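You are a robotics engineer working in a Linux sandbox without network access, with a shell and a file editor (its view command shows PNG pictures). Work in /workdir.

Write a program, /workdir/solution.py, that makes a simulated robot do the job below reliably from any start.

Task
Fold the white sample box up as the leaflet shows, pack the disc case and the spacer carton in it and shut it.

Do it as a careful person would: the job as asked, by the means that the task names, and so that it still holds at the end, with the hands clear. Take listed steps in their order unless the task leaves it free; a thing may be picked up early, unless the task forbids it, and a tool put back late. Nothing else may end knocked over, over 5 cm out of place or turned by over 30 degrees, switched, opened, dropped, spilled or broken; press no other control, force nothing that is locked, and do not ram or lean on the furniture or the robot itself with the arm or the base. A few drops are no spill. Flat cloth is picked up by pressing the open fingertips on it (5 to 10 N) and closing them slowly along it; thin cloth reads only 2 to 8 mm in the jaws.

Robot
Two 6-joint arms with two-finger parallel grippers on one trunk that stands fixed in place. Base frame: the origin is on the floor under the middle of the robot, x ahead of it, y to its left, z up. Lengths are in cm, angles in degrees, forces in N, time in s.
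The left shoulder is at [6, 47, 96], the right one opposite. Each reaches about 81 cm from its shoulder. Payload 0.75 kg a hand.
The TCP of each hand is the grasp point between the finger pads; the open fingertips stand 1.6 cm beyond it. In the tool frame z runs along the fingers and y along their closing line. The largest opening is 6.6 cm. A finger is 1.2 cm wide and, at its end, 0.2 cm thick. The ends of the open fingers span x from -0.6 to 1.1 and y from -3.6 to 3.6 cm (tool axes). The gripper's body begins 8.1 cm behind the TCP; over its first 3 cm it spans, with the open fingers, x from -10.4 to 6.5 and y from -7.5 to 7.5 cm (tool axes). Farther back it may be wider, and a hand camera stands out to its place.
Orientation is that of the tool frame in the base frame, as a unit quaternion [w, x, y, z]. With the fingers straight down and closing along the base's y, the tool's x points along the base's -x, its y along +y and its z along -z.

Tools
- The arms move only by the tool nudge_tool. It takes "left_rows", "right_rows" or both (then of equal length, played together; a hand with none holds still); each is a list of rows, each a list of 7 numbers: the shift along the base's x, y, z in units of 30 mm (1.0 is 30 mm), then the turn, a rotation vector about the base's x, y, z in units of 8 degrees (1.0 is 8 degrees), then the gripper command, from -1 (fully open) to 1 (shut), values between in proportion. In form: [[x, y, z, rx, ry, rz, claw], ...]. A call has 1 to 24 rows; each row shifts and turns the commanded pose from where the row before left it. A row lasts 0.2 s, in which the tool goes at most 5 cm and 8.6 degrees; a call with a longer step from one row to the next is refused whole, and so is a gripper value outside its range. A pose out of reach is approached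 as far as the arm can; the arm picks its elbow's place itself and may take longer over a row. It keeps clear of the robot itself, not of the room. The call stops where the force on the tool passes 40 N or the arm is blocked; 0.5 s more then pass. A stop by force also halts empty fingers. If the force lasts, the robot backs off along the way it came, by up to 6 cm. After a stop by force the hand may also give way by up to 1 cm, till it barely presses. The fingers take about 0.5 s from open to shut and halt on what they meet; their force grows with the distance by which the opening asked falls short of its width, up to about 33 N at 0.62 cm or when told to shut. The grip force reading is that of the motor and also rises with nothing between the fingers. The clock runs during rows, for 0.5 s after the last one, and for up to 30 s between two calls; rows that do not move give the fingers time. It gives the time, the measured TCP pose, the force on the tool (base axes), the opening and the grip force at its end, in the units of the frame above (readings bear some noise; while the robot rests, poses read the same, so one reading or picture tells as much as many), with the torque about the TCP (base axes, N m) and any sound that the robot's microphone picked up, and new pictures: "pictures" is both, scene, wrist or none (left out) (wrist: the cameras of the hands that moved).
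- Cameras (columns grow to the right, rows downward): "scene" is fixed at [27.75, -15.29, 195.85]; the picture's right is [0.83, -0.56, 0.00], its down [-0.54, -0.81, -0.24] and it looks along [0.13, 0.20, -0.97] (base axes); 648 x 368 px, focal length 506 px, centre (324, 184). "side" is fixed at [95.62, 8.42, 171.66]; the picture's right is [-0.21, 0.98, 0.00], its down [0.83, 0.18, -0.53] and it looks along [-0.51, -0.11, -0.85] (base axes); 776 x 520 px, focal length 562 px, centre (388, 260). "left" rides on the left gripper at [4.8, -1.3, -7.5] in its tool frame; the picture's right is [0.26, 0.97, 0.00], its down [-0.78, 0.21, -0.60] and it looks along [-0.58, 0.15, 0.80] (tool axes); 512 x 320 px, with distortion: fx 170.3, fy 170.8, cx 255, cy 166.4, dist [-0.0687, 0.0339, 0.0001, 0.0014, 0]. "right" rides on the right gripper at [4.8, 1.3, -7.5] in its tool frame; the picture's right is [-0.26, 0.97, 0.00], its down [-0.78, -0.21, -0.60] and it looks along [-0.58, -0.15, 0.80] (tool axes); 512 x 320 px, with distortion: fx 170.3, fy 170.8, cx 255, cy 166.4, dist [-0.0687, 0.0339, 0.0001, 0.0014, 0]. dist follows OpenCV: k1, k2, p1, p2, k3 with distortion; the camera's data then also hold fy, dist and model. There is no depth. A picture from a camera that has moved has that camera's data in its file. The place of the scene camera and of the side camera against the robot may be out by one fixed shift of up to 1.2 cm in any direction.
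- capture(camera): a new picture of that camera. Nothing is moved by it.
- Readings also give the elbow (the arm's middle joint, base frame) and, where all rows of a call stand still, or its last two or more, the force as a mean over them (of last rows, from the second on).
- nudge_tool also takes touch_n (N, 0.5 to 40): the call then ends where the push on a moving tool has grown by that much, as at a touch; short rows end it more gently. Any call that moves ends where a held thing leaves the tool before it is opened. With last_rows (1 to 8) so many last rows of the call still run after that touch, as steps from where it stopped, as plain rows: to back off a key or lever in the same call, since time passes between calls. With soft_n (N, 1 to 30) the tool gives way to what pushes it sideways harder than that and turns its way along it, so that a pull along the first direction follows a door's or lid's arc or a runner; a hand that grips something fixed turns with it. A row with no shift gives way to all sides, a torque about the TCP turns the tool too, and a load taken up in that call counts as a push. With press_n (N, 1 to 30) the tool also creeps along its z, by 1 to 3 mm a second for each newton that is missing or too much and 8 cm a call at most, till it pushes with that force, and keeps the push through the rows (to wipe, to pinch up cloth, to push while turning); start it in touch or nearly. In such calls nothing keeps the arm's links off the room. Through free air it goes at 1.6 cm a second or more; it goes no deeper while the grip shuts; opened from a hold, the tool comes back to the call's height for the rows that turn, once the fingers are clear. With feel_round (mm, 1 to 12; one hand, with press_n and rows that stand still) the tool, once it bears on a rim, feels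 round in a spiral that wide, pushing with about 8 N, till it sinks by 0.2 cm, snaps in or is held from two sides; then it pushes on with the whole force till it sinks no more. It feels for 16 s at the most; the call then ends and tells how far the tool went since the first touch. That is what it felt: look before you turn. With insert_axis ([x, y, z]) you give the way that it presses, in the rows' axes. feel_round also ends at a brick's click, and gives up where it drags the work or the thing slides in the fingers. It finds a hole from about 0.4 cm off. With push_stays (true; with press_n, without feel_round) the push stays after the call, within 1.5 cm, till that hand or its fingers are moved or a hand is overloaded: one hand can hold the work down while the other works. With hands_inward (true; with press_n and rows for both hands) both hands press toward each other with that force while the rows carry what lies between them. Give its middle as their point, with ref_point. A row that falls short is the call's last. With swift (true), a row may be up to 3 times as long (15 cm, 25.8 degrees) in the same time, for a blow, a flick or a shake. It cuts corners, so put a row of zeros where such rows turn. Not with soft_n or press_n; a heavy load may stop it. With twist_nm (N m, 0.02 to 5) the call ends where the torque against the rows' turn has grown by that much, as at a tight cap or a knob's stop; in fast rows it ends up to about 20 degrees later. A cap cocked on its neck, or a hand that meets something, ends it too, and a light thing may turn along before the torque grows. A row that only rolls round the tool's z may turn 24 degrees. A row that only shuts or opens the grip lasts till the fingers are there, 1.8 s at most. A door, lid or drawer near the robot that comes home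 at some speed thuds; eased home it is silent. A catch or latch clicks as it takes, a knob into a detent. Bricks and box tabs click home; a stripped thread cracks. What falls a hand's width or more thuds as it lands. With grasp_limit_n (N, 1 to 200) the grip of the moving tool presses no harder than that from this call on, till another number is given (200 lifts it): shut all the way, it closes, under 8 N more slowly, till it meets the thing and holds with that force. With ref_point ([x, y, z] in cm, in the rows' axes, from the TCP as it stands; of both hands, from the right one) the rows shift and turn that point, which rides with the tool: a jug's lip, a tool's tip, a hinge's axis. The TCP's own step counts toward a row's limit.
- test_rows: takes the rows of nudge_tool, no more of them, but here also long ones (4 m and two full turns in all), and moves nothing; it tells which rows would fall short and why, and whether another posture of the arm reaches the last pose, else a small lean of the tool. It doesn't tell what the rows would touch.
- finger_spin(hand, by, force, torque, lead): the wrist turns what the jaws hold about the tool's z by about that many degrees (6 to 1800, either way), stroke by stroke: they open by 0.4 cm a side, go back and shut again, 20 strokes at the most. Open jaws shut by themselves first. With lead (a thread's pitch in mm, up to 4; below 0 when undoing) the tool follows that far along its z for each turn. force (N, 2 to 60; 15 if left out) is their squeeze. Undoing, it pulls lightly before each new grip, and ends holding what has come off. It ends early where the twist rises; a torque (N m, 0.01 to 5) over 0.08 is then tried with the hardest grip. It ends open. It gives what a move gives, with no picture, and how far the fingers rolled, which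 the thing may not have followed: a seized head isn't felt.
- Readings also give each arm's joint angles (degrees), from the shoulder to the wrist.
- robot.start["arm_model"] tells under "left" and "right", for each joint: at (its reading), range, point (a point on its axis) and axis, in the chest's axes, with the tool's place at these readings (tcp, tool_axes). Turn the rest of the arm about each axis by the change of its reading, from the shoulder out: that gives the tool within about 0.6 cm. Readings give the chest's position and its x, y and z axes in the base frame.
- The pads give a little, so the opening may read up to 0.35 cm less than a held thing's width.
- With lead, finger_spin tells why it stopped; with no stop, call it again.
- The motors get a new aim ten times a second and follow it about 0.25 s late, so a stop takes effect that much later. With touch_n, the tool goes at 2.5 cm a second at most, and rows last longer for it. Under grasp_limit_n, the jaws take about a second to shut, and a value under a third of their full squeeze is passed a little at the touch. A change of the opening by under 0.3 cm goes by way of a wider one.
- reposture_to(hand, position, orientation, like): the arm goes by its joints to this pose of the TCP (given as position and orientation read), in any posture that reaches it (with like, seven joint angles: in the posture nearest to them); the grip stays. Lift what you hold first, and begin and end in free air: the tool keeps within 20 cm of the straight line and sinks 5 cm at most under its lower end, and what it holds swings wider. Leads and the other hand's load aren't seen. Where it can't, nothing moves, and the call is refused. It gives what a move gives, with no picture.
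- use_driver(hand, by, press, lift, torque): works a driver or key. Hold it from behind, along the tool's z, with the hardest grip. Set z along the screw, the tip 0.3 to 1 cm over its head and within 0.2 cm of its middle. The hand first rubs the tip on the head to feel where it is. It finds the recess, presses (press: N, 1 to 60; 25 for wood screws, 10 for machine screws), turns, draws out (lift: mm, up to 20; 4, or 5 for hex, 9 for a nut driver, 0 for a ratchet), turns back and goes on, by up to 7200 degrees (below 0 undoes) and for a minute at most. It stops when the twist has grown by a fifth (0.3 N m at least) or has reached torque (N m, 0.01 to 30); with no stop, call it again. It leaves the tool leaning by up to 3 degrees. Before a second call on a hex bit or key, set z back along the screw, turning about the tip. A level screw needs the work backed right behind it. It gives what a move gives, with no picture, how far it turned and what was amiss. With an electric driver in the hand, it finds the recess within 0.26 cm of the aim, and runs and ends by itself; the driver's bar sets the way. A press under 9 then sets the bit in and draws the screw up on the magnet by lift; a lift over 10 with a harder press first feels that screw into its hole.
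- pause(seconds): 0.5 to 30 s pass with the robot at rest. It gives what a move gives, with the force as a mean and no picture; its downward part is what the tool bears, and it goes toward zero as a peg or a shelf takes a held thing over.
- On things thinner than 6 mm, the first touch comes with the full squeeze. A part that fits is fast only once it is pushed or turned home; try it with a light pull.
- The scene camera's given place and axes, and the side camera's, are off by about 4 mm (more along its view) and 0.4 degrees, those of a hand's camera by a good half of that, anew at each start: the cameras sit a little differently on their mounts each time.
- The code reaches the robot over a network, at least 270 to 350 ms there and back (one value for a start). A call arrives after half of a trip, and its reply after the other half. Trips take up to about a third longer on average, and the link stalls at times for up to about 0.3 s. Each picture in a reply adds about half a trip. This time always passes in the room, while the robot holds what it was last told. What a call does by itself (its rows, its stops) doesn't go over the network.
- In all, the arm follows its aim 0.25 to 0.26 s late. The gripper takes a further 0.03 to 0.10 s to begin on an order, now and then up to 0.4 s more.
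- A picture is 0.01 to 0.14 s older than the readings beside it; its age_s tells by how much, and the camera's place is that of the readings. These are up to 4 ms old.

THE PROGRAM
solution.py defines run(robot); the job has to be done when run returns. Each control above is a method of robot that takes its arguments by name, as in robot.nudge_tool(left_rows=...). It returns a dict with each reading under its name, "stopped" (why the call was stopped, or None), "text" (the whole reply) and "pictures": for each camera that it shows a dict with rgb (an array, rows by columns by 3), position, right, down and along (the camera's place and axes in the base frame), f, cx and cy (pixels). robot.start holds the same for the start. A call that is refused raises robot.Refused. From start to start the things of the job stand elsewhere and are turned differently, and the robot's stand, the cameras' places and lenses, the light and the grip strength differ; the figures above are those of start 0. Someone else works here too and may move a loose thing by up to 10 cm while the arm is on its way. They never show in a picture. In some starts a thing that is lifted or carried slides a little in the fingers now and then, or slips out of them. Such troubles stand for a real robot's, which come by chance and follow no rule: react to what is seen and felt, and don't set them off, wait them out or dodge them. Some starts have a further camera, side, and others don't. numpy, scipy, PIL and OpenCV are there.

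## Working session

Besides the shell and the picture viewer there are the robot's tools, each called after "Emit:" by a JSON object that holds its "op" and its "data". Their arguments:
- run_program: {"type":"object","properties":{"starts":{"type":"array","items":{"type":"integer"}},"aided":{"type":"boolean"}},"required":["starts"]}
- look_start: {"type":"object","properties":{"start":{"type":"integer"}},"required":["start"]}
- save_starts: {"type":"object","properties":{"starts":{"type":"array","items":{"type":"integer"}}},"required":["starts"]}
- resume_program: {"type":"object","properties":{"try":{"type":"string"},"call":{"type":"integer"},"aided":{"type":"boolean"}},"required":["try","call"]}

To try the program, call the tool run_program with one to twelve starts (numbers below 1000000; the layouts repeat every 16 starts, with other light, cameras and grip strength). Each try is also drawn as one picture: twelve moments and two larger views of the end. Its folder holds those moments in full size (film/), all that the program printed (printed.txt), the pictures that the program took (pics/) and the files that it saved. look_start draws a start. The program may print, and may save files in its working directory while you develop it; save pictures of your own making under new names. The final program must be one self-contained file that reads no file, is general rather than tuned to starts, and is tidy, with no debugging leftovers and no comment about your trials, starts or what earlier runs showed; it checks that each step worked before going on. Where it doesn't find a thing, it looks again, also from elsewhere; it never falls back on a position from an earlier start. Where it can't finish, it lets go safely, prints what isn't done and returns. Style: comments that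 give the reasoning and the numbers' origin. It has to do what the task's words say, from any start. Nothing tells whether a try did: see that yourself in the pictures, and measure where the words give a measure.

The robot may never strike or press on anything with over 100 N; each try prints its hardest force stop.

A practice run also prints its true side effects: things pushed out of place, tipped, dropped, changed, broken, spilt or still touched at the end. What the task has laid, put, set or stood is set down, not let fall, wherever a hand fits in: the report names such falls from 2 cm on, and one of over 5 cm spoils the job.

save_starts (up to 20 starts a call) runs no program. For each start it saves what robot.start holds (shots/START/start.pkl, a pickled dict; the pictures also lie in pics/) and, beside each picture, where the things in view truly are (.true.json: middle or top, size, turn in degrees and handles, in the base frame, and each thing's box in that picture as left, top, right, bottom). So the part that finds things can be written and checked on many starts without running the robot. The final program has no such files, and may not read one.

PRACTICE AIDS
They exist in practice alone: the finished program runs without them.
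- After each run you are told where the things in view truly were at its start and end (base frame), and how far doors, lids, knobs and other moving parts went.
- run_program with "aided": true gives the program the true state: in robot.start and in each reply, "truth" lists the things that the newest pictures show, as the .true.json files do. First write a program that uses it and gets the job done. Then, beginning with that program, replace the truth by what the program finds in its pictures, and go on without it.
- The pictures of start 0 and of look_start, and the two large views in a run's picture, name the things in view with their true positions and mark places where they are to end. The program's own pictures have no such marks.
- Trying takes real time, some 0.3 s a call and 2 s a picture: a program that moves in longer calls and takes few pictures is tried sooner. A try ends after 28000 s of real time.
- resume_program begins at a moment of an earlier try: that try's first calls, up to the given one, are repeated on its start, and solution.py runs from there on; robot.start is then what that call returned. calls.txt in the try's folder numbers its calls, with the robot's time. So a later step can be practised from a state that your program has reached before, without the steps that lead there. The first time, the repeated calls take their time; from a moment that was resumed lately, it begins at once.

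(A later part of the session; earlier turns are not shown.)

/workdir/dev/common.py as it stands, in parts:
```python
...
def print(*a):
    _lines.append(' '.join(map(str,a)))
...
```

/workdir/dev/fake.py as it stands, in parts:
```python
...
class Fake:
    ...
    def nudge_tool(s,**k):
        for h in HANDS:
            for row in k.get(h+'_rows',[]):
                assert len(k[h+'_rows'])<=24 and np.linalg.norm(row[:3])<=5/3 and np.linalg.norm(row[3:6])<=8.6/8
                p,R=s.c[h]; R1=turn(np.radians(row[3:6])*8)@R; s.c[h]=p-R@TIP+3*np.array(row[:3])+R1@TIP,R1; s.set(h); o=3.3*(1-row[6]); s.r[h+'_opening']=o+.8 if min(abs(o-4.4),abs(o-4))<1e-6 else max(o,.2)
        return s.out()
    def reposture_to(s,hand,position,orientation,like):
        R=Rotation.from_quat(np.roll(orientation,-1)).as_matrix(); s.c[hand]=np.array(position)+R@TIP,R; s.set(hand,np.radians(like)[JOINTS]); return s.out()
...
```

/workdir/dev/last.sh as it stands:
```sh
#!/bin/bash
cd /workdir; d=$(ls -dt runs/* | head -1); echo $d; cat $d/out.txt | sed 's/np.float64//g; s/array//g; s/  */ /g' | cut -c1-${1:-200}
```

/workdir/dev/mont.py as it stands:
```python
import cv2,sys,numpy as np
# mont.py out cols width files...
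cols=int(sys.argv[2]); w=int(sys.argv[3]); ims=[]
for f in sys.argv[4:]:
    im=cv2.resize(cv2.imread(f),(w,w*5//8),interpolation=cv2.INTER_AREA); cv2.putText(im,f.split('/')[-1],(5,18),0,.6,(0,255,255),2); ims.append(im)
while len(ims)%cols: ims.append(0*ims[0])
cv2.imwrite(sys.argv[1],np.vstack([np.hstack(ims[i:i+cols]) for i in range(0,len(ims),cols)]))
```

Emit:
{"op": "run_program", "data": {"starts": [176], "aided": true}}

```text
start 176: the program ran to its end; ended at 6 s after 8 calls; force stops 0; side effects: none; picture: runs/096_start176/film.png
truly, at the start (base frame, cm): white sample box middle [33.7, 9.0, 74.1], turned 36.0 degrees; disc case middle [61.1, -11.1, 75.1], turned -116.0 degrees; white sample box inside top [33.6, 9.1, 74.3], turned 36.0 degrees; spacer carton middle [65.5, 12.3, 75.1], turned -20.0 degrees; white sample box right back ear middle [36.2, 25.3, 74.1], turned to 0.0 degrees (shut 90.0, open 0.0); leaflet middle [51.7, 46.5, 87.3], turned -38.0 degrees; white sample box right lid wing middle [28.5, 34.0, 74.1], turned to 0.0 degrees (shut 90.0, open 0.0); white sample box right side middle [43.1, 15.9, 74.1], turned to 0.0 degrees (shut 90.0, open 0.0); white sample box back wall middle [26.7, 18.4, 74.1], turned to -0.0 degrees (shut 90.0, open 0.0); white sample box lid middle [20.1, 27.5, 74.1], turned to 0.0 degrees (shut 90.0, open 0.0); white sample box right front ear middle [50.1, 6.4, 74.1], turned to -0.0 degrees (shut 90.0, open 0.0); white sample box lid flap middle [13.8, 36.1, 74.1], turned to 0.0 degrees (shut 90.0, open 0.0); white sample box left back ear middle [17.3, 11.5, 74.1], turned to 0.0 degrees (shut 90.0, open 0.0); white sample box front wall middle [40.6, -0.5, 74.1], turned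 to -0.0 degrees (shut 90.0, open 0.0); white sample box left side middle [24.2, 2.0, 74.1], turned to 0.0 degrees (shut 90.0, open 0.0); white sample box wall top middle [42.3, -2.8, 74.1], turned to -0.0 degrees (shut 90.0, open 0.0)
truly, at the end (base frame, cm): white sample box middle [33.7, 9.0, 74.1], turned 36.0 degrees; disc case middle [61.1, -11.1, 75.1], turned -116.0 degrees; white sample box inside top [33.6, 9.1, 74.3], turned 36.0 degrees; spacer carton middle [65.5, 12.3, 75.1], turned -20.0 degrees; white sample box right lid wing middle [28.5, 34.0, 74.1], turned to 0.0 degrees (shut 90.0, open 0.0); leaflet middle [51.7, 46.5, 87.3], turned -38.0 degrees; white sample box right back ear middle [36.2, 25.3, 74.1], turned to 0.0 degrees (shut 90.0, open 0.0); white sample box lid middle [20.1, 27.5, 74.1], turned to 0.0 degrees (shut 90.0, open 0.0); white sample box lid flap middle [13.8, 36.1, 74.1], turned to 0.0 degrees (shut 90.0, open 0.0); white sample box back wall middle [26.7, 18.4, 74.1], turned to -0.0 degrees (shut 90.0, open 0.0); white sample box right side middle [43.1, 15.9, 74.1], turned to 0.0 degrees (shut 90.0, open 0.0); white sample box left back ear middle [17.3, 11.5, 74.1], turned to 0.0 degrees (shut 90.0, open 0.0); white sample box right front ear middle [50.1, 6.4, 74.1], turned to -0.0 degrees (shut 90.0, open 0.0); white sample box left side middle [24.2, 2.0, 74.1], turned to 0.0 degrees (shut 90.0, open 0.0); white sample box front wall middle [40.6, -0.5, 74.1], turned to -0.0 degrees (shut 90.0, open 0.0)
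truly, parts that move: white sample box right back ear turns from 90 (shut) to 0 (open) degrees: 0 at the start, 0 to 0 on the way, 0 at the end; white sample box right lid wing turns from 90 (shut) to 0 (open) degrees: 0 at the start, 0 to 0 on the way, 0 at the end; white sample box right side turns from 90 (shut) to 0 (open) degrees: 0 at the start, 0 to 0 on the way, 0 at the end; white sample box back wall turns from 90 (shut) to 0 (open) degrees: -0 at the start, -0 to -0 on the way, -0 at the end; white sample box lid turns from 90 (shut) to 0 (open) degrees: 0 at the start, 0 to 0 on the way, 0 at the end; white sample box right front ear turns from 90 (shut) to 0 (open) degrees: -0 at the start, -0 to -0 on the way, -0 at the end; white sample box lid flap turns from 90 (shut) to 0 (open) degrees: 0 at the start, 0 to 0 on the way, 0 at the end; white sample box left back ear turns from 90 (shut) to 0 (open) degrees: 0 at the start, 0 to 0 on the way, 0 at the end
-23 [35.96, 40.97, 83.89] [11.3, 7.0, 0.0, 128.0, 0.2, 45.7, -11.9]
32 every row is in reach
29.5 every row is in reach
27 every row is in reach
23 [35.87, 40.96, 83.79] [11.3, 7.0, 0.0, 128.2, 0.2, 45.4, 33.6]
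32 every row is in reach
29.5 every row is in reach
27 every row is in reach
```

```bash
cd /workdir; sed -n 36,176p src/b_arm.py | sed -n '1,28p;66,141p'; python3 dev/mont.py /tmp/m.png 2 600 runs/095_start176/film/06_1588s.png runs/095_start176/pics/768_left.png; grep -n -v "head pan\|look#\|push\|level\|tilt\| roll " runs/095_start176/out.txt | awk -F'#' '$2+0>=630 && $2+0<=690' | cut -c1-160
```

```text
    points straight up, and its joints turn about z, y, y, z, y, z.
    """

    def __init__(self, name, start):
        model = start["arm_model"][name]
        home, axes, points = (np.array(model[k], float)[JOINTS] for k in ("at", "axis", "point"))
        self.name = name
        self.sense = np.sign(axes[0, 2])            # the left arm is the mirror image of the right
        self.shoulder = points[1] + start["chest position"]
        self.upper = (points[2] - points[1]) @ rot(EZ, self.sense * home[0]) @ rot(EY, home[1]) * [1, 0, 1]
        self.forearm = np.linalg.norm(points[4] - points[2])
        self.hand = TIP + EZ * np.linalg.norm(model["tcp"] - points[4])
        self.limits = np.radians(model["range"])[JOINTS]
        self.error = np.zeros(6)     # true joint angles minus read ones, as the cameras tell
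        self.trim = np.zeros((2, 6))  # what the feed-forward has missed, going down and going up
        self.heading = np.zeros(6)   # per joint, -1..1: the side on which friction is being met
        self.came = np.zeros(6)      # the heading with which the last move ended
        self.opening = OPEN          # as asked
        self.held = np.zeros((0, 3))  # points on what it carries, in the tool's axes
        self.read(start)
        self.knows = "nothing"       # of the aim that the motors have: "aim", "roughly" or "nothing"
        self.stay()

    def stay(self):
        """Makes the arm's present readings its goal."""
        self.goal, self.heading = self.q.copy(), np.zeros(6)
        self.load, self.twist = np.zeros((2, 3))    # force and torque that the hand is asked to exert
        self.aim = self.aim_for(self.goal, self.load)
        return q, self.shoulder + upper * heading(lift), upper + self.forearm - np.hypot(out, z)

    def read(self, reply):
        """The joint readings are rounded to 0.1 degree (1 mm); the pose readings are finer."""
        w, x, y, z = reply[self.name + "_orientation"]
        R = Rotation.from_quat([x, y, z, w]).as_matrix()
        p = np.array(reply[self.name + "_position"]) + R @ TIP
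        q = np.radians(reply[self.name + "_joint angles"])[JOINTS]
        p1, R1, J = self.fk(q)
        weight = vec(1, 1, 1, 10, 10, 10)
        J = J * weight[:, None]
        self.q = q + np.linalg.solve(J.T @ J + np.eye(6), J.T @ (np.r_[p - p1, rotvec(R @ R1.T)] * weight))
        self.gap = reply[self.name + "_opening"]
        self.force, self.torque = np.array(reply[self.name + "_force"]), 100 * np.array(reply[self.name + "_moment"])

    def grips(self):
        return self.gap > self.opening + 0.3

    def pose(self):
        """Where the fingertips truly are, as far as is known."""
        return self.fk(self.q + self.error)[:2]

    def target(self):
        return self.fk(self.goal + self.error)[:2]

    def balls(self, q):
        p, R, _, points = self.links(q + self.error)
        return arm_balls(hand_balls(p, R, self.gap), points[..., 2, :])

    def slack(self, q):
        """Sag and friction of each joint, as the angle by which the aim has to lead.

        Fitted to free moves; the shoulder's share grows with the lever of the hand's weight.
        """
        p, R, axes, points = self.links(q)
        lever = cross(axes[1], p - 13.6 * R[:, 2] - points[1])[2] / 50
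        sag = vec(0, 0.47 + 1.73 * lever, -0.35, 0, 0, 0)
        friction = vec(0.12, 0.17 + 0.76 * abs(lever), 0.5, 0.25, 0.3, 0.25)
        return np.radians(sag), np.radians(friction)

    @staticmethod
    def sides(heading):
        return np.array([1 - heading, 1 + heading]) / 2

    def aim_for(self, q, load):
        sag, friction = self.slack(q)
        push = self.fk(q)[2].T @ np.r_[load, self.twist] / STIFFNESS
        return self.fk(q + sag + friction * self.heading + push + (self.trim * self.sides(self.heading)).sum(0))[:2]

    def learn(self):
        """After a move in free air: adjusts the feed-forward by what the arm has missed."""
        miss = self.goal - self.q
        self.trim = np.clip(self.trim + 0.7 * miss * self.sides(self.came) * np.abs(self.came), -0.02, 0.02)

    def lead_to(self, q, opening, load):
        """The aim (place, axes, opening) that brings the arm to rest at the readings q."""
        self.heading = np.clip(self.heading + (q - self.goal) / np.radians(0.08), -1, 1)
        self.goal, self.opening, self.load = q, opening, load
        return (*self.aim_for(q, load), opening)

    def lead_to_rest(self):
        """A joint whose aim stays at the edge of its friction creeps on by 1 mm a second. So
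        the aim waits one row for the arm to arrive and then returns to the middle."""
        wait = self.lead_to(self.goal, self.opening, self.load)
        self.came, self.heading = self.heading, np.zeros(6)
        return [wait, self.lead_to(self.goal, self.opening, self.load)]


def rows_between(before, aim):
    """The rows (mostly one) that lead from one aim to the next."""
    (p0, R0), (p1, R1, opening) = before[:2], aim
    shift = (p1 - R1 @ TIP) - (p0 - R0 @ TIP)
    spin = np.degrees(rotvec(R1 @ R0.T))
    n = int(max(np.linalg.norm(shift) / 4.9, np.linalg.norm(spin) / 8.5)) + 1
    claw = float(np.clip(1 - 2 * opening / OPEN, -1, 1))
    return [[*map(float, shift / 3 / n), *map(float, spin / 8 / n), claw]] * n
841:   #630 lift 70.0 gap 6.60 g1 F [ 1. -3. -1.] miss [ 0.41 -1.42 -0.25] RBE=89 RS=88 RFE=89 LBE=88 front=51 LS=88 top=2 inner=80 LFE=89 box 38.2 8.2 0
878:   #651 squeezed 0.0 gap 1.34 g22 F [-1. -1.  3.] miss [0.16 0.42 1.13] RBE=89 RS=90 RFE=90 LBE=88 front=91 LS=90 top=34 inner=132 LFE=90 box 38.4 8.6 0
897:   #669 open 1.4 gap 1.38 g0 F [-1.  0.  1.] miss [0.05 0.43 0.99] RBE=89 RS=91 RFE=90 LBE=88 front=90 LS=91 top=58 inner=113 LFE=90 box 38.4 8.7 0
899:   #670 squeezed 0.0 gap 0.80 g33 F [-6. -3.  4.] miss [-0.4   0.15  0.63] RBE=89 RS=91 RFE=90 LBE=88 front=90 LS=91 top=60 inner=119 LFE=90 box 38.6 9.0 0
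901:   #671 pressed 27.0 gap 0.00 g0 F [ 0. -4. 32.] miss [0.74 0.35 0.16] RBE=89 RS=91 RFE=90 LBE=88 front=90 LS=91 top=60 inner=119 LFE=90 box 38.6 9.1 0
903:   #672 pressed 28.9 gap 0.00 g0 F [-1. -6. 34.] miss [0.72 0.4  0.15] RBE=89 RS=91 RFE=90 LBE=88 front=90 LS=91 top=60 inner=119 LFE=90 box 38.6 9.1 0
905:   #673 open 1.4 gap 1.32 g0 F [-0.  0. -0.] miss [-0.37  0.17  0.64] RBE=89 RS=91 RFE=90 LBE=88 front=90 LS=91 top=91 inner=89 LFE=90 box 38.6 9.1 0
908:   #675 pressed 28.9 gap 0.00 g0 F [ 1. -6. 31.] miss [ 0.73  0.63 -0.21] RBE=89 RS=91 RFE=90 LBE=88 front=90 LS=91 top=93 inner=87 LFE=90 box 38.5 9.1 0
910:   #676 pressed 31.2 gap 0.00 g0 F [-1. -4. 34.] miss [ 0.74  0.64 -0.21] RBE=89 RS=91 RFE=90 LBE=88 front=90 LS=91 top=93 inner=87 LFE=90 box 38.5 9.1 0
915:#680 measured fit 0.98 59 box off [-0.03 -0.5 ] -0.5
916:==== #681 tuck
918:#682 chose ('left', (np.float64(4.0), 0, 1))
```

View /tmp/m.png

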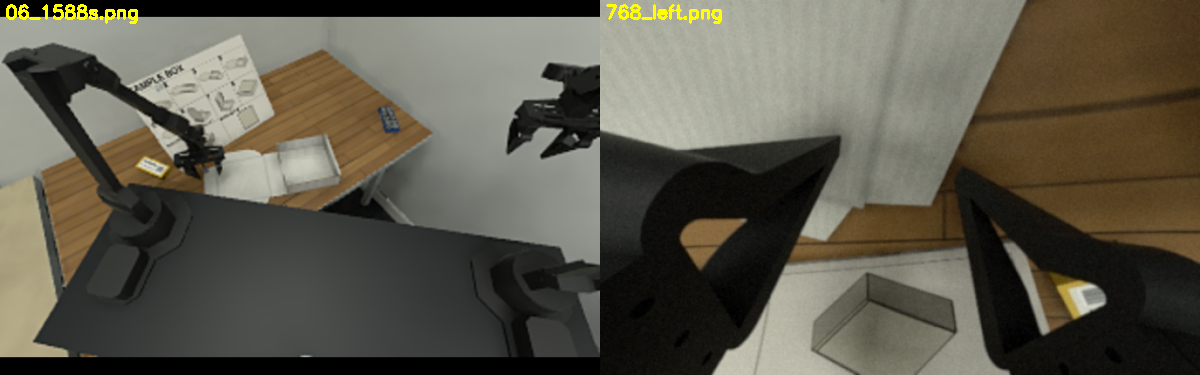

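```bash
cd /workdir; cat > solution.py <<'EOF'
import numpy as np
from scipy.spatial.transform import Rotation
def run(robot):
    def quat(yaw,pitch=0):
        R=Rotation.from_euler('z',yaw,degrees=True)*Rotation.from_euler('y',180+pitch,degrees=True); x,y,z,w=R.as_quat(); return [w,x,y,z]
    r=robot.reposture_to(hand='left',position=[29.5,41,84],orientation=quat(23))
    for i in range(4):
        r=robot.nudge_tool(left_rows=[[0,0,-(2 if i==0 else 1/3),0,0,0,-1]]*1 if i else [[0,0,-1,0,0,0,-1]]*2,pictures='none')
        print(r['left_position'],r['left_joint angles'],r['left_force'],r['stopped'])
EOF
grep -n -v "head pan\|look#\| push \|level\|tilt\| roll " runs/095_start176/out.txt | sed -n '/==== #.* front$/,/==== #681/p' | grep -i "stop\|reach\|refus\|travel" | cut -c1-200; sed -n '628,683p' runs/095_start176/calls.txt | awk '{printf "%s:%s ",$1,substr($4,1,3)}'; cat dev/devlib.py | head -60
```

```text
628:cap 629:nud 630:nud 631:nud 632:nud 633:nud 634:nud 635:nud 636:rep 637:rep 638:nud 639:nud 640:nud 641:nud 642:nud 643:nud 644:nud 645:rep 646:rep 647:nud 648:rep 649:nud 650:nud 651:nud 652:nud 653:nud 654:nud 655:nud 656:nud 657:nud 658:cap 659:cap 660:nud 661:nud 662:nud 663:nud 664:cap 665:cap 666:nud 667:nud 668:nud 669:nud 670:nud 671:nud 672:nud 673:nud 674:nud 675:nud 676:nud 677:nud 678:nud 679:nud 680:cap 681:cap 682:nud 683:nud 
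# ================================================================ development only
import pickle, base64, zlib, time
np.set_printoptions(precision=2,suppress=True,linewidth=220)
TN={'front wall':'front','wall top':'top','inner wall':'inner','back wall':'back','lid flap':'tuck','left lid wing':'left wing','right lid wing':'right wing'}
def short(n):
    n=n.replace('white sample box','box').replace('box ',''); return TN.get(n,n)
class Spy:
    """Wraps the robot: keeps truth, counts calls, logs."""
    def __init__(s,robot):
        s.robot=robot; s.start=robot.start; s.Refused=robot.Refused; s.T={}; s.n=0; s.L=[]; s.rig=None; s.note(robot.start)
    def note(s,r):
        for t in r.get('truth') or []: s.T[short(t['name'])]=t
    def __getattr__(s,name):
        f=getattr(s.robot,name)
        def g(**kw):
            r=f(**kw); s.n+=1; s.note(r)
            if name!='capture':
                extra=[x for x in r['text'].split('\n') if not x.startswith(('left_','right_','chest','t:','stops so far','right joints','left joints'))]
                if extra: print('   #%d'%s.n,' | '.join(extra)[:260])
                if s.rig: s.L.append(dict(n=s.n,name=name,r={k:v for k,v in r.items() if k not in('pictures','text','truth')},hands=[h for h in HANDS if h+'_rows' in kw or kw.get('hand')==h],
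                    arms={h:dict(aim=a.aim,goal=a.goal,heading=a.heading,load=a.load,error=a.error) for h,a in s.rig.arms.items()}))
            return r
        return g
    def dump(s): pickle.dump((s.start.get('arm_model'),s.L),open('log.pkl','wb'))
    def angles(s): return {k:t['now'] for k,t in s.T.items() if 'now' in t}
def fmt(d,lim=0.7): return ' '.join('%s=%.0f'%(''.join(w[0] for w in k.split()).upper() if ' ' in k else k,v) for k,v in d.items() if abs(v)>lim)
def W(g,*p):
    B,c=g.tracker.box(); return c+B@vec(*p)
def inbox(g,p):
    B,c=g.tracker.box(); return (p-c)@B
def rep(g,h,tag=''):
    a=g.arms[h]; B,c=g.tracker.box(); p,R=a.pose(); T=g.robot.T.get('box')
    print('#%d'%g.robot.n,tag,h[0],'tip',inbox(g,p),'miss',(p-a.target()[0])@B,'F',(a.force@B).round(1),'gap',a.gap,g.reply[h+'_grip_force'],fmt(g.robot.angles()),T and (T['centre'][:2],T['yaw'],T['tilt']))
def truth_angles(g,sd=1.):
    for k,v in g.robot.angles().items():
        if k in HINGES: g.tracker.expect(k,v,sd if abs(v)>.5 else .2)
def truth_box(g):
    T=g.robot.T['box']; g.tracker.x[:4]=[*T['centre'][:2],74,np.radians(T['yaw'])]
def draw(g,view,name):
    im=view.rgb[...,::-1].astype('u1'); im=cv2.resize(im,None,fx=2,fy=2,interpolation=cv2.INTER_CUBIC); uv,found,_=g.tracker.last
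    for u,f in zip(uv,found): cv2.circle(im,(int(u[0]*2+1),int(u[1]*2+1)),1,(0,200,0) if f else (0,0,255),-1)
    cv2.imwrite(name+'.jpg',im)
def begin(robot,cls=None):
    spy=Spy(robot); cls=cls or Rig
    if 'STATE' in globals() and robot.start['t']>0:
        d,spy.n,T=dec(pickle.loads(zlib.decompress(base64.b64decode(STATE))),{}); g=cls.__new__(cls); g.__dict__.update(d); g.robot=spy; spy.T={**T,**spy.T}; g.resumed=True; g.carried=None; g.__dict__.setdefault('set',{}); g.__dict__.setdefault('clicks',0); g.roles=make_roles(); [(a.__dict__.setdefault('knows','aim' if a.__dict__.get('sure',True) else 'nothing'),a.__dict__.setdefault('held',np.zeros((0,3))),a.__dict__.setdefault('twist',np.zeros(3))) for a in g.arms.values()]
    else: g=cls(spy); g.resumed=False
    spy.rig=g; return g
def save(g,name,quiet=False):
    r=g.robot; d={k:v for k,v in g.__dict__.items() if k not in('robot','roles','carried')}; d['reply']={k:v for k,v in d['reply'].items() if k not in('pictures','truth')}
    open('state_%s.pkl'%name,'wb').write(dumps((d,r.n,r.T))); quiet or print('STATE',name,'call',r.n)
def enc(o,memo):
    if type(o).__name__ in('Arm','Tracker','Item','Solid') :
        if id(o) not in memo: memo[id(o)]=m={'__cls__':type(o).__name__}; m.update({k:enc(v,memo) for k,v in o.__dict__.items()})
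        return memo[id(o)]
    if isinstance(o,dict): return {k:enc(v,memo) for k,v in o.items()}
    if isinstance(o,(list,tuple)): return type(o)(enc(v,memo) for v in o)
    return o
def dec(o,memo):
```

Emit:
{"op": "run_program", "data": {"starts": [176], "aided": true}}

```text
start 176: the program ran to its end; ended at 7 s after 5 calls; force stops 1, the hardest at 40 N; side effects: none; picture: runs/097_start176/film.png
truly, at the start (base frame, cm): white sample box middle [33.7, 9.0, 74.1], turned 36.0 degrees; disc case middle [61.1, -11.1, 75.1], turned -116.0 degrees; white sample box inside top [33.6, 9.1, 74.3], turned 36.0 degrees; spacer carton middle [65.5, 12.3, 75.1], turned -20.0 degrees; white sample box right back ear middle [36.2, 25.3, 74.1], turned to 0.0 degrees (shut 90.0, open 0.0); leaflet middle [51.7, 46.5, 87.3], turned -38.0 degrees; white sample box right lid wing middle [28.5, 34.0, 74.1], turned to 0.0 degrees (shut 90.0, open 0.0); white sample box right side middle [43.1, 15.9, 74.1], turned to 0.0 degrees (shut 90.0, open 0.0); white sample box back wall middle [26.7, 18.4, 74.1], turned to -0.0 degrees (shut 90.0, open 0.0); white sample box lid middle [20.1, 27.5, 74.1], turned to 0.0 degrees (shut 90.0, open 0.0); white sample box right front ear middle [50.1, 6.4, 74.1], turned to -0.0 degrees (shut 90.0, open 0.0); white sample box lid flap middle [13.8, 36.1, 74.1], turned to 0.0 degrees (shut 90.0, open 0.0); white sample box left back ear middle [17.3, 11.5, 74.1], turned to 0.0 degrees (shut 90.0, open 0.0); white sample box front wall middle [40.6, -0.5, 74.1], turned to -0.0 degrees (shut 90.0, open 0.0); white sample box left side middle [24.2, 2.0, 74.1], turned to 0.0 degrees (shut 90.0, open 0.0);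 white sample box wall top middle [42.3, -2.8, 74.1], turned to -0.0 degrees (shut 90.0, open 0.0)
truly, at the end (base frame, cm): white sample box middle [33.7, 9.0, 74.1], turned 36.0 degrees; disc case middle [61.1, -11.1, 75.1], turned -116.0 degrees; white sample box inside top [33.6, 9.1, 74.3], turned 36.0 degrees; spacer carton middle [65.5, 12.3, 75.1], turned -20.0 degrees; white sample box right lid wing middle [28.5, 34.0, 74.1], turned to 0.0 degrees (shut 90.0, open 0.0); white sample box lid flap middle [13.8, 36.1, 74.1], turned to 0.0 degrees (shut 90.0, open 0.0); white sample box lid middle [20.1, 27.5, 74.1], turned to 0.0 degrees (shut 90.0, open 0.0); white sample box right back ear middle [36.2, 25.3, 74.1], turned to 0.0 degrees (shut 90.0, open 0.0); leaflet middle [51.7, 46.5, 87.3], turned -38.0 degrees; white sample box back wall middle [26.7, 18.4, 74.1], turned to -0.0 degrees (shut 90.0, open 0.0); white sample box right side middle [43.1, 15.9, 74.1], turned to 0.0 degrees (shut 90.0, open 0.0); white sample box left back ear middle [17.3, 11.5, 74.1], turned to 0.0 degrees (shut 90.0, open 0.0); white sample box left side middle [24.2, 2.0, 74.1], turned to 0.0 degrees (shut 90.0, open 0.0); white sample box right front ear middle [50.1, 6.4, 74.1], turned to -0.0 degrees (shut 90.0, open 0.0); white sample box front wall middle [40.6, -0.5, 74.1], turned to -0.0 degrees (shut 90.0, open 0.0)
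truly, parts that move: white sample box right back ear turns from 90 (shut) to 0 (open) degrees: 0 at the start, 0 to 0 on the way, 0 at the end; white sample box right lid wing turns from 90 (shut) to 0 (open) degrees: 0 at the start, 0 to 0 on the way, 0 at the end; white sample box right side turns from 90 (shut) to 0 (open) degrees: 0 at the start, 0 to 0 on the way, 0 at the end; white sample box back wall turns from 90 (shut) to 0 (open) degrees: -0 at the start, -0 to -0 on the way, -0 at the end; white sample box lid turns from 90 (shut) to 0 (open) degrees: 0 at the start, 0 to 0 on the way, 0 at the end; white sample box right front ear turns from 90 (shut) to 0 (open) degrees: -0 at the start, -0 to -0 on the way, -0 at the end; white sample box lid flap turns from 90 (shut) to 0 (open) degrees: 0 at the start, 0 to 0 on the way, 0 at the end; white sample box left back ear turns from 90 (shut) to 0 (open) degrees: 0 at the start, 0 to 0 on the way, 0 at the end
[29.52, 41.08, 78.1] [14.2, 8.9, 0.0, 143.7, -0.3, 27.6, 37.5] [0.4, -1.0, 1.0] None
[29.51, 41.1, 77.01] [14.2, 11.5, 0.0, 143.8, -0.3, 25.0, 37.6] [1.0, -0.6, 0.9] None
[29.52, 41.11, 75.98] [14.2, 13.8, 0.0, 143.9, -0.3, 22.6, 37.7] [-0.1, -0.2, 3.0] None
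[29.5, 41.12, 75.65] [14.2, 14.6, 0.0, 143.9, -0.4, 21.8, 38.2] [-0.9, -0.2, 4.4] stopped in row 1 (left hand): the force on the tool passed its limit at 40 N (the readings are from after the stop); the commanded pose is now the measured one
```

```bash
cd /workdir; awk -F'#' '$2+0>=633 && $2+0<=657' runs/095_start176/out.txt | grep -v " push " | sed 's/head pan, tilt: [^|]*//' | grep -E "[a-z]{4}" | cut -c1-260; sed -n '634,650p' runs/095_start176/calls.txt
```

```text
   #635 | stopped in row 4 (right hand): the held thing left the tool; the commanded pose is now the measured one
   #644 | stopped in row 3 (right hand): the held thing left the tool; the commanded pose is now the measured one
   #646 | stopped (right hand): the held thing left the tool; the commanded pose is now the measured one
   #651 squeezed 0.0 gap 1.34 g22 F [-1. -1.  3.] miss [0.16 0.42 1.13] RBE=89 RS=90 RFE=90 LBE=88 front=91 LS=90 top=34 inner=132 LFE=90 box 38.4 8.6 0
634 1423.0 s nudge_tool
635 1424.7 s nudge_tool
636 1425.8 s reposture_to
637 1426.9 s reposture_to
638 1428.6 s nudge_tool
639 1430.5 s nudge_tool
640 1432.1 s nudge_tool
641 1434.0 s nudge_tool
642 1436.4 s nudge_tool
643 1438.8 s nudge_tool
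644 1440.5 s nudge_tool
645 1442.2 s reposture_to
646 1443.5 s reposture_to
647 1445.5 s nudge_tool
648 1446.6 s reposture_to
649 1448.1 s nudge_tool
650 1449.7 s nudge_tool
```

```bash
cd /workdir; for s in 165 166 167 168 169 177 178; do grep -h "STOP\|force on the tool" runs/095_start$s/out.txt | sed 's/head pan, tilt: [^|]*//; s/(the readings.*//; s/ gap .*//' | cut -c1-110 | sed "s/^/$s/"; done; for s in 165 166 167 168 170 175; do for st in "left side" "right side" inner tuck "left wing" "right wing"; do dev/att 095_start$s "$st" | sed -E 's/[lr]-?[0-9.]+,-?[0-9]+,-?1 >//g; s/095_start//; s/ \|//g' | cut -c1-90; done | tr '\n' ';'; echo; done
```

```text
165   #559 stopped in row 13 (right hand): the force on the tool passed its limit at 40 N 
165   #696 stopped in row 3 (left hand): the force on the tool passed its limit at 41 N 
165   #696 STOP stopped in row 3 (left hand): the force on the tool passed its limit at 41 N 
165   #792 stopped in row 5 (left hand): the force on the tool passed its limit at 40 N 
165   #819 stopped in row 2 (left hand): the force on the tool passed its limit at 46 N 
166   #171 stopped in row 13 (left hand): the force on the tool passed its limit at 46 N 
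166   #731 STOP the front wall's tabs have not clicked home 0.0
166   #1256 STOP the lid has jammed 0.0
166   #1307 STOP the lid has not stayed shut 1.0
167   #667 stopped in row 2 (left hand): the force on the tool passed its limit at 42 N 
167   #667 STOP stopped in row 2 (left hand): the force on the tool passed its limit at 42 N 
167   #671 stopped in row 2 (left hand): the force on the tool passed its limit at 43 N 
167   #744 STOP the front wall's tabs have not clicked home 1.0
167   #817 STOP the front wall's tabs have not clicked home 2.0
167   #878 stopped in row 3 (left hand): the force on the tool passed its limit at 42 N 
167   #878 STOP stopped in row 3 (left hand): the force on the tool passed its limit at 42 N 
167   #1307 STOP the back wall has not stayed up 0.0
167   #1349 STOP the back wall has not stayed up 1.0
168   #1029 STOP the box is not where it was 0.0
169   #307 stopped in row 13 (left hand): the force on the tool passed its limit at 40 N 
177   #126 stopped in row 5 (left hand): the force on the tool passed its limit at 40 N 
178   #712 stopped in row 2 (left hand): the force on the tool passed its limit at 44 N 
178   #855 stopped in row 8 (left hand): the force on the tool passed its limit at 40 N 
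165 left side:  >87 l7.0,8,1 t11>0 l7.0,8,1 t11>0 l7.0,8,1 t24>6 l7.0,8,1 t40>20 l7.0,8,1 ;165 right side: r-7.0,0,-1 t24>7 r-7.0,0,-1 r>24 r-7.0,0,-1 r>33 r-5.25,0,-1 r>67 r-7.0,0,;165 inner:  >88 r0,15,1 t40>12 r0,15,1 r>22 r0,15,1 r>29 r0,15,1 r!>56 r0,15,1 r!>89 r0,8,;165 tuck: l0.0,0,1 t9!>0 l2.0,0,-1 t9!>0 l4.0,0,1 t13>3 l4.0,0,1 t40>21 l4.0,0,1 r>34 l4.0;165 left wing:  >90 l20.5,0,1 t11>1 l22.5,0,-1 t40>20 l22.5,0,-1 r>36 l22.5,0,-1 r>79 l22.;165 right wing: l22.5,0,1 t32>11 l24.5,0,1 r>29 l24.5,0,1 r>50 l24.5,0,1 r>82 l24.5,0,1 o>;
166 left side:  >88 l0.0,0,-1 t12>0 l-1.75,0,-1 t24>4 l-1.75,0,-1 t40>17 l-1.75,0,-1 r>26 ;166 right side: l-3.5,0,1 t40>16 l-5.25,0,1 r>26 l-5.25,0,1 r>34 l-5.25,0,1 r!>61 l-5.25,0;166 inner: r0,8,-1 t9>0 r0,8,-1 t40>12 r0,8,-1 r>21 r0,8,-1 r>27 r0,8,-1 r>62 r0,8,-1 o>79;166 left wing:  >90 l20.5,0,-1 t40>13 l20.5,0,-1 r>32 l20.5,0,-1 r>49 l20.5,0,-1 r>81 l20.;166 right wing: l20.5,0,1 t40>18 l20.5,0,1 r>32 l22.5,0,1 r>82 l20.5,0,1 o>97;
167 left side: l0.0,0,-1 t24>6 l0.0,0,-1 r>25 l0.0,0,-1 r>33 l0.0,0,-1 r>67 l0.0,0,-1 o>87;167 right side: l5.25,0,1 t24>9 l3.5,0,1 r>25 l3.5,0,1 r>34 l3.5,0,1 r>71 l1.75,0,1 o>88 l;167 inner: r0,8,1 t40>16 r0,8,1 r>24 r0,8,1 r>31 r0,8,1 r>69 r0,8,1 o>83 r0,8,1 o>92;167 left wing:  >90 l20.5,-8,-1 t40>17 l20.5,0,-1 r>32 l20.5,0,1 r>54 l20.5,0,-1 o>94;167 right wing: l20.5,0,1 t10>0 l20.5,0,1 t8>0 l20.5,0,1 r>0 l22.5,0,1 t24>6 l22.5,0,1 r>8;
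168 left side:  >85 l7.0,8,1 t40>20 l7.0,15,-1 r>28 l7.0,15,1 r>43 l7.0,15,1 r>73 l7.0,15,;168 right side:  >88 l7.0,-15,1 t24>5 l7.0,-15,1 t40>20 l7.0,-8,1 r>27 l7.0,-8,1 r>34 l7.0;168 inner: r0,8,1 t40>14 r0,8,1 r>27 r0,8,1 r>67 r0,8,1 o>84 r0,8,1 o>92;168 left wing: l24.5,0,1 t24>10 l24.5,0,1 r>31 l24.5,0,1 r>45 l24.5,0,1 r>83 l24.5,0,1 o>9;168 right wing: l20.5,0,1 t16>6 l20.5,0,1 r>27 l20.5,0,1 r>47 l20.5,0,1 r>82 l20.5,0,1 o>9;
170 left side: l0.0,0,-1 t11>0 l-1.75,0,-1 t12>1 l1.75,0,-1 t40>18 l1.75,0,-1 r>27 l1.75,0;170 right side: l0.0,0,1 t24>8 l0.0,0,1 r>24 l0.0,0,1 r>33 l0.0,0,1 r>69 l0.0,0,1 o>87 l0.;170 inner:  >88 r0,8,1 t40>11 r0,8,1 r>22 r0,8,1 r>28 r0,8,1 r>59 r0,8,1 o>80 r0,8,1 o>92;170 left wing: l22.5,0,1 t9>0 l24.5,0,-1 t7>0 l20.5,0,1 t9>0 l26.5,0,-1 t9>0 l24.5,0,1 t9>;170 right wing: l22.5,0,1 t24>10 l22.5,0,1 r>30 l24.5,0,1 r>76 l24.5,0,1 o>97;
175 left side:  >87 l7.0,8,1 t24>4 r-7.0,-15,-1 t40>25 l7.0,8,1 r>33 r-7.0,-15,-1 r!>66 l7;175 right side: l-5.25,0,1 t24>5 l-5.25,0,1 t40>19 l-5.25,0,1 r>29 l-5.25,0,1 r>69 l-5.25,;175 tuck: ;175 left wing: ;175 right wing: ;Traceback (most recent call last):
  File "<string>", line 10, in <module>
    elif 'measured' in l: r.append('%s %s>%s'%(o,k,re.search(r'true ([-\d]+)',l)[1]))
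                                                   ~~~~~~~~~~~~~~~~~~~~~~~~~~~~~^^^
TypeError: 'NoneType' object is not subscriptable
Traceback (most recent call last):
  File "<string>", line 10, in <module>
    elif 'measured' in l: r.append('%s %s>%s'%(o,k,re.search(r'true ([-\d]+)',l)[1]))
                                                   ~~~~~~~~~~~~~~~~~~~~~~~~~~~~~^^^
TypeError: 'NoneType' object is not subscriptable
Traceback (most recent call last):
  File "<string>", line 10, in <module>
    elif 'measured' in l: r.append('%s %s>%s'%(o,k,re.search(r'true ([-\d]+)',l)[1]))
                                                   ~~~~~~~~~~~~~~~~~~~~~~~~~~~~~^^^
TypeError: 'NoneType' object is not subscriptable
Traceback (most recent call last):
  File "<string>", line 10, in <module>
    elif 'measured' in l: r.append('%s %s>%s'%(o,k,re.search(r'true ([-\d]+)',l)[1]))
                                                   ~~~~~~~~~~~~~~~~~~~~~~~~~~~~~^^^
TypeError: 'NoneType' object is not subscriptable
Traceback (most recent call last):
  File "<string>", line 10, in <module>
    elif 'measured' in l: r.append('%s %s>%s'%(o,k,re.search(r'true ([-\d]+)',l)[1]))
                                                   ~~~~~~~~~~~~~~~~~~~~~~~~~~~~~^^^
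TypeError: 'NoneType' object is not subscriptable
```

```bash
cd /workdir; dev/att 095_start170 "left wing" 2>&1 | sed 's/ |//g' | cut -c1-420; dev/att 095_start167 "right wing" 2>&1 | sed 's/ |//g'| cut -c1-300; dev/step 095_start167 back 'back|lid|LBE|RBE|LW|RW' 200 | grep -v "head pan" | sed 's/ gap .*\] / /; s/ box .*//' | cut -c1-130 | head -40
```

```text
095_start170 left wing: l22.5,0,1 t9>0 l24.5,0,-1 t7>0 l20.5,0,1 t9>0 l26.5,0,-1 t9>0 l24.5,0,1 t9>0 l28.5,0,-1 t7>0 l28.5,0,-1 t7>0 l22.5,0,1 t9>0 l20.5,0,-1 t11>1 l26.5,0,1 t24>8 l26.5,0,1 t40>26 l26.5,0,1 r>39 l26.5,0,1 r>81 l26.5,0,1 o>96
095_start167 right wing: l20.5,0,1 t10>0 l20.5,0,1 t8>0 l20.5,0,1 r>0 l22.5,0,1 t24>6 l22.5,0,1 r>8 l20.5,0,1 r>25 l20.5,0,1 r>37 l20.5,0,1 r>83 l20.5,0,1 o>96
==== #1278 back
#1279 chose ('right', (([-18., 8., 20.]), ([-0., -0., 1.]), ([0., 1., 0.])))
#1281 measured left back ear guess 86 seen 81.8+-1.4 true 84.2; right back ear guess 90 seen 90.8+-0.9 true 89.5; fit 0.78 191
#1281 chose ('left', ('right wing', 0, 15, -1)) ('right', (([-3. , -2. , 0.45]), ([-0.15, -0.27, 0.95]), ([ 0.87, -0.5 , 0. ])))
 #1300 pinched 0.0 RBE=90 RW=91 LBE=84 LW=94
 #1301 lid 24.2 RBE=90 back=19 RW=90 lid=5 LBE=84 LW=94
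 #1302 lid 53.1 RBE=90 back=47 RW=90 lid=4 LBE=87 LW=94
 #1303 lid 82.0 RBE=90 back=76 RW=90 lid=2 LBE=89 LW=94
 #1306 seen 3 3 0.5 RBE=90 back=28 RW=91 lid=-1 LBE=86 LW=94
 #1307 STOP the back wall has not stayed up 0.0 RBE=90 back=28 RW=91 lid=-1 LBE=86 LW=94
 #1310 seen 25 7 0.7 RBE=90 back=28 RW=91 lid=-1 LBE=86 LW=94
 #1315 seen 30 3 0.7 RBE=90 back=28 RW=91 lid=-1 LBE=86 LW=94
#1315 chose ('right', (([-18., 8., 20.]), ([-0., -0., 1.]), ([0., 1., 0.])))
 #1317 seen 26 5 0.8 RBE=90 back=28 RW=91 lid=-1 LBE=86 LW=94
==== #1323 back
#1323 chose ('left', ('right wing', 0, 15, -1)) ('right', (([-3. , -2. , 0.45]), ([-0.15, -0.27, 0.95]), ([ 0.87, -0.5 , 0. ])))
 #1342 pinched 0.0 RBE=90 back=30 RW=91 lid=-2 LBE=86 LW=94
 #1343 lid 45.6 RBE=90 back=46 RW=90 lid=-4 LBE=87 LW=94
 #1344 lid 63.8 RBE=90 back=61 RW=90 lid=-2 LBE=88 LW=94
 #1345 lid 82.0 RBE=90 back=76 RW=90 lid=1 LBE=89 LW=94
 #1348 seen 12 -0 0.6 RBE=90 back=31 RW=91 LBE=86 LW=94
 #1349 STOP the back wall has not stayed up 1.0 RBE=90 back=31 RW=91 LBE=86 LW=94
 #1352 seen 33 2 0.8 RBE=90 back=31 RW=91 LBE=86 LW=94
 #1357 seen 34 1 0.7 RBE=90 back=31 RW=91 LBE=86 LW=94
#1357 chose ('right', (([-18., 8., 20.]), ([-0., -0., 1.]), ([0., 1., 0.])))
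 #1359 seen 27 5 0.8 RBE=90 back=31 RW=91 LBE=86 LW=94
==== #1366 back
#1366 chose ('left', ('right wing', 0, 15, -1)) ('right', (([-3. , -2. , 0.45]), ([-0.27, -0.15, 0.95]), ([-0.5 , 0.87, 0. ])))
 #1384 pinched 0.0 RBE=90 back=31 RW=89 lid=-1 LBE=86 LW=94
 #1385 lid 45.5 RBE=90 back=46 RW=90 lid=-3 LBE=87 LW=94
 #1386 lid 63.8 RBE=90 back=61 RW=90 lid=-1 LBE=88 LW=94
 #1387 lid 82.0 RBE=90 back=76 RW=90 lid=1 LBE=89 LW=94
 #1390 seen 29 0 0.6 RBE=90 back=31 RW=91 LBE=86 LW=94
```

```bash
cd /workdir; dev/step 095_start166 lid 'back|lid|LW|RW|tuck' 300 | grep -v "head pan\| push " | sed 's/ gap .* F / /; s/ box .*//' | cut -c1-135 | head -42; awk -F'#' '$2+0>=1020 && $2+0<=1030' runs/095_start168/out.txt | grep -v "head pan" | cut -c1-110
```

```text
==== #1232 lid
#1232 chose ('left', (0, ([-0. , 0.62, 0.79]), ([ 1., 0., -0.]))) ('right', (([ 0. , -8.65, 5.67]), ([-0. , -0.57, 0.82]), ([ 1., -0., 
 #1250 low 52.0 [-6. 7. 13.] miss [ 0.64 -0.3 1.53] back=71 RW=97 lid=2 tuck=100 LW=90
 #1256 over 143.0 [-4. 20. 3.] miss [ 2.8 3.07 -0.68] back=91 RW=97 lid=-16 tuck=108 LW=90
 #1256 STOP the lid has jammed 0.0 [-4. 20. 3.] miss [ 2.8 3.07 -0.68] back=91 RW=97 lid=-16 tuck=108 LW=90
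 #1259 seen 51 41 0.6 [-2. 2. 0.] miss [0.14 0.25 0.07] back=79 RW=97 lid=6 tuck=90 LW=90
 #1262 seen 28 10 0.8 [-1. 0. 0.] miss [-0.13 -0.09 0.01] back=36 RW=97 lid=1 tuck=89 LW=90
#1262 chose ('right', (([-18., 8., 24.]), ([-0., -0., 1.]), ([0., 1., 0.])))
 #1264 seen 28 13 0.8 [-0. -1. -1.] miss [-0.14 -0.09 0.01] back=36 RW=97 lid=1 tuck=89 LW=90
==== #1267 lid
#1267 chose ('left', (-4, ([-0. , 0.53, 0.85]), ([ 0. , 0.85, -0.53]))) ('right', (([ 4. , -8.65, 5.67]), ([-0. , -0.57, 0.82]), ([-1.,
 #1284 over 143.0 [0. 2. 0.] miss [ 0.38 0.33 -0.05] back=90 RW=97 lid=33 tuck=89 LW=90
 #1285 over 143.0 [-0. 3. 0.] miss [0.45 0.42 0.02] back=90 RW=97 lid=42 tuck=89 LW=90
 #1286 over 143.0 [-2. 5. -0.] miss [0.42 0.37 0.05] back=90 RW=97 lid=50 tuck=89 LW=90
 #1288 hover 162.0 [ 2. -2. -0.] miss [0.33 0.14 0.14] back=90 RW=97 lid=70 tuck=89 LW=90
 #1296 in 171.5 [ 2. -1. 2.] miss [0.3 0.1 0.23] back=87 RW=97 lid=83 tuck=108 LW=90
 #1298 pressed 0.0 [ 3. -5. 7.] miss [ 0.13 0.22 -0.45] back=88 RW=97 lid=94 tuck=89 LW=90
 #1301 seen 81 64 0.8 [ 1. -1. -0.] miss [0.23 0.01 0.42] back=82 RW=97 lid=62 tuck=89 LW=90
 #1305 seen 51 56 0.8 [-0. -0. 1.] miss [-0.22 -0.17 0.01] back=82 RW=97 lid=56 tuck=89 LW=90
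#1305 chose ('right', (([-18., 8., 24.]), ([-0., -0., 1.]), ([0., 1., 0.])))
 #1307 seen 51 56 0.8 [-1. 0. 0.] miss [-0.21 -0.16 0. ] back=51 RW=97 lid=56 tuck=89 LW=90
 #1307 STOP the lid has not stayed shut 1.0 [-1. 0. 0.] miss [-0.21 -0.16 0. ] back=51 RW=97 lid=56 tuck=89 LW=90
 #1308 seen 52 54 1.0 [-1. 0. 0.] miss [-0.21 -0.16 0. ] back=51 RW=97 lid=56 tuck=89 LW=90
 #1310 seen 51 55 0.8 [ 0. -0. 0.] miss [-0.2 -0.15 -0.01] back=51 RW=97 lid=56 tuck=89 LW=90
#1310 chose ('right', (([-18., 8., 24.]), ([-0., -0., 1.]), ([0., 1., 0.])))
 #1312 seen 51 56 0.8 [-0. -0. -1.] miss [-0.21 -0.15 -0.02] back=51 RW=97 lid=56 tuck=89 LW=90
==== #1315 lid
#1315 chose ('left', (0, ([-0. , 0.62, 0.79]), ([ 1., 0., -0.]))) ('right', (([ 4. , -8.65, 5.67]), ([-0. , -0.57, 0.82]), ([-1., 0., 0
 #1330 low 52.0 [-1. 1. -0.] miss [-0.1 0.03 -0.11] back=50 RW=97 lid=56 tuck=89 LW=90
 #1336 over 143.0 [ 1. -1. -1.] miss [-0.14 0.01 -0.06] back=82 RW=96 lid=60 tuck=89 LW=90
 #1337 over 143.0 [-1. 2. -1.] miss [-0.02 0.13 -0.08] back=83 RW=96 lid=62 tuck=89 LW=90
 #1339 hover 162.0 [ 1. -0. -1.] miss [0.07 0.06 0.08] back=86 RW=96 lid=76 tuck=89 LW=90
 #1347 in 171.5 [-3. 4. -0.] miss [ 0.1 -0.01 0.36] back=87 RW=96 lid=83 tuck=101 LW=90
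 #1349 pressed 0.0 [ 4. -7. 8.] miss [ 0.14 0.07 -0.29] back=88 RW=96 lid=94 tuck=89 LW=90
 #1352 seen 87 90 0.9 [-0. -0. -0.] miss [-0.05 0.06 0.09] back=87 RW=96 lid=89 tuck=90 LW=90
 #1356 seen 87 91 1.0 [1. 1. 0.] miss [ 0.05 -0.05 -0.1 ] back=87 RW=96 lid=89 tuck=90 LW=90
#1356 chose ('right', (([-18., 8., 24.]), ([-0., -0., 1.]), ([0., 1., 0.])))
 #1358 seen 87 90 0.9 [1. 0. 0.] miss [ 0.03 -0.05 -0.1 ] back=87 RW=96 lid=89 tuck=90 LW=90
   #1020 down 0.0 gap 6.59 g0 F [-3. -2.  4.] miss [-0.04 -0.01  0.16] LS=91 LBE=88 LFE=90 back=26 front=90 in
   #1021 gripped 0.0 gap 5.34 ('disc', array([-0.26,  0.08, -0.66]), 0, 0)
   look#1028 r 0.00 35 moved [-0.  0. -0.]
   look#1029 scene 0.51 90 [39.08 -1.24 74.08] -3.3
   #1029 STOP the box is not where it was 0.0 gap 6.60 g0 F [-0. -1. -1.] miss [-0.14 -0.06 -0.03] LS=91 LBE=8
```

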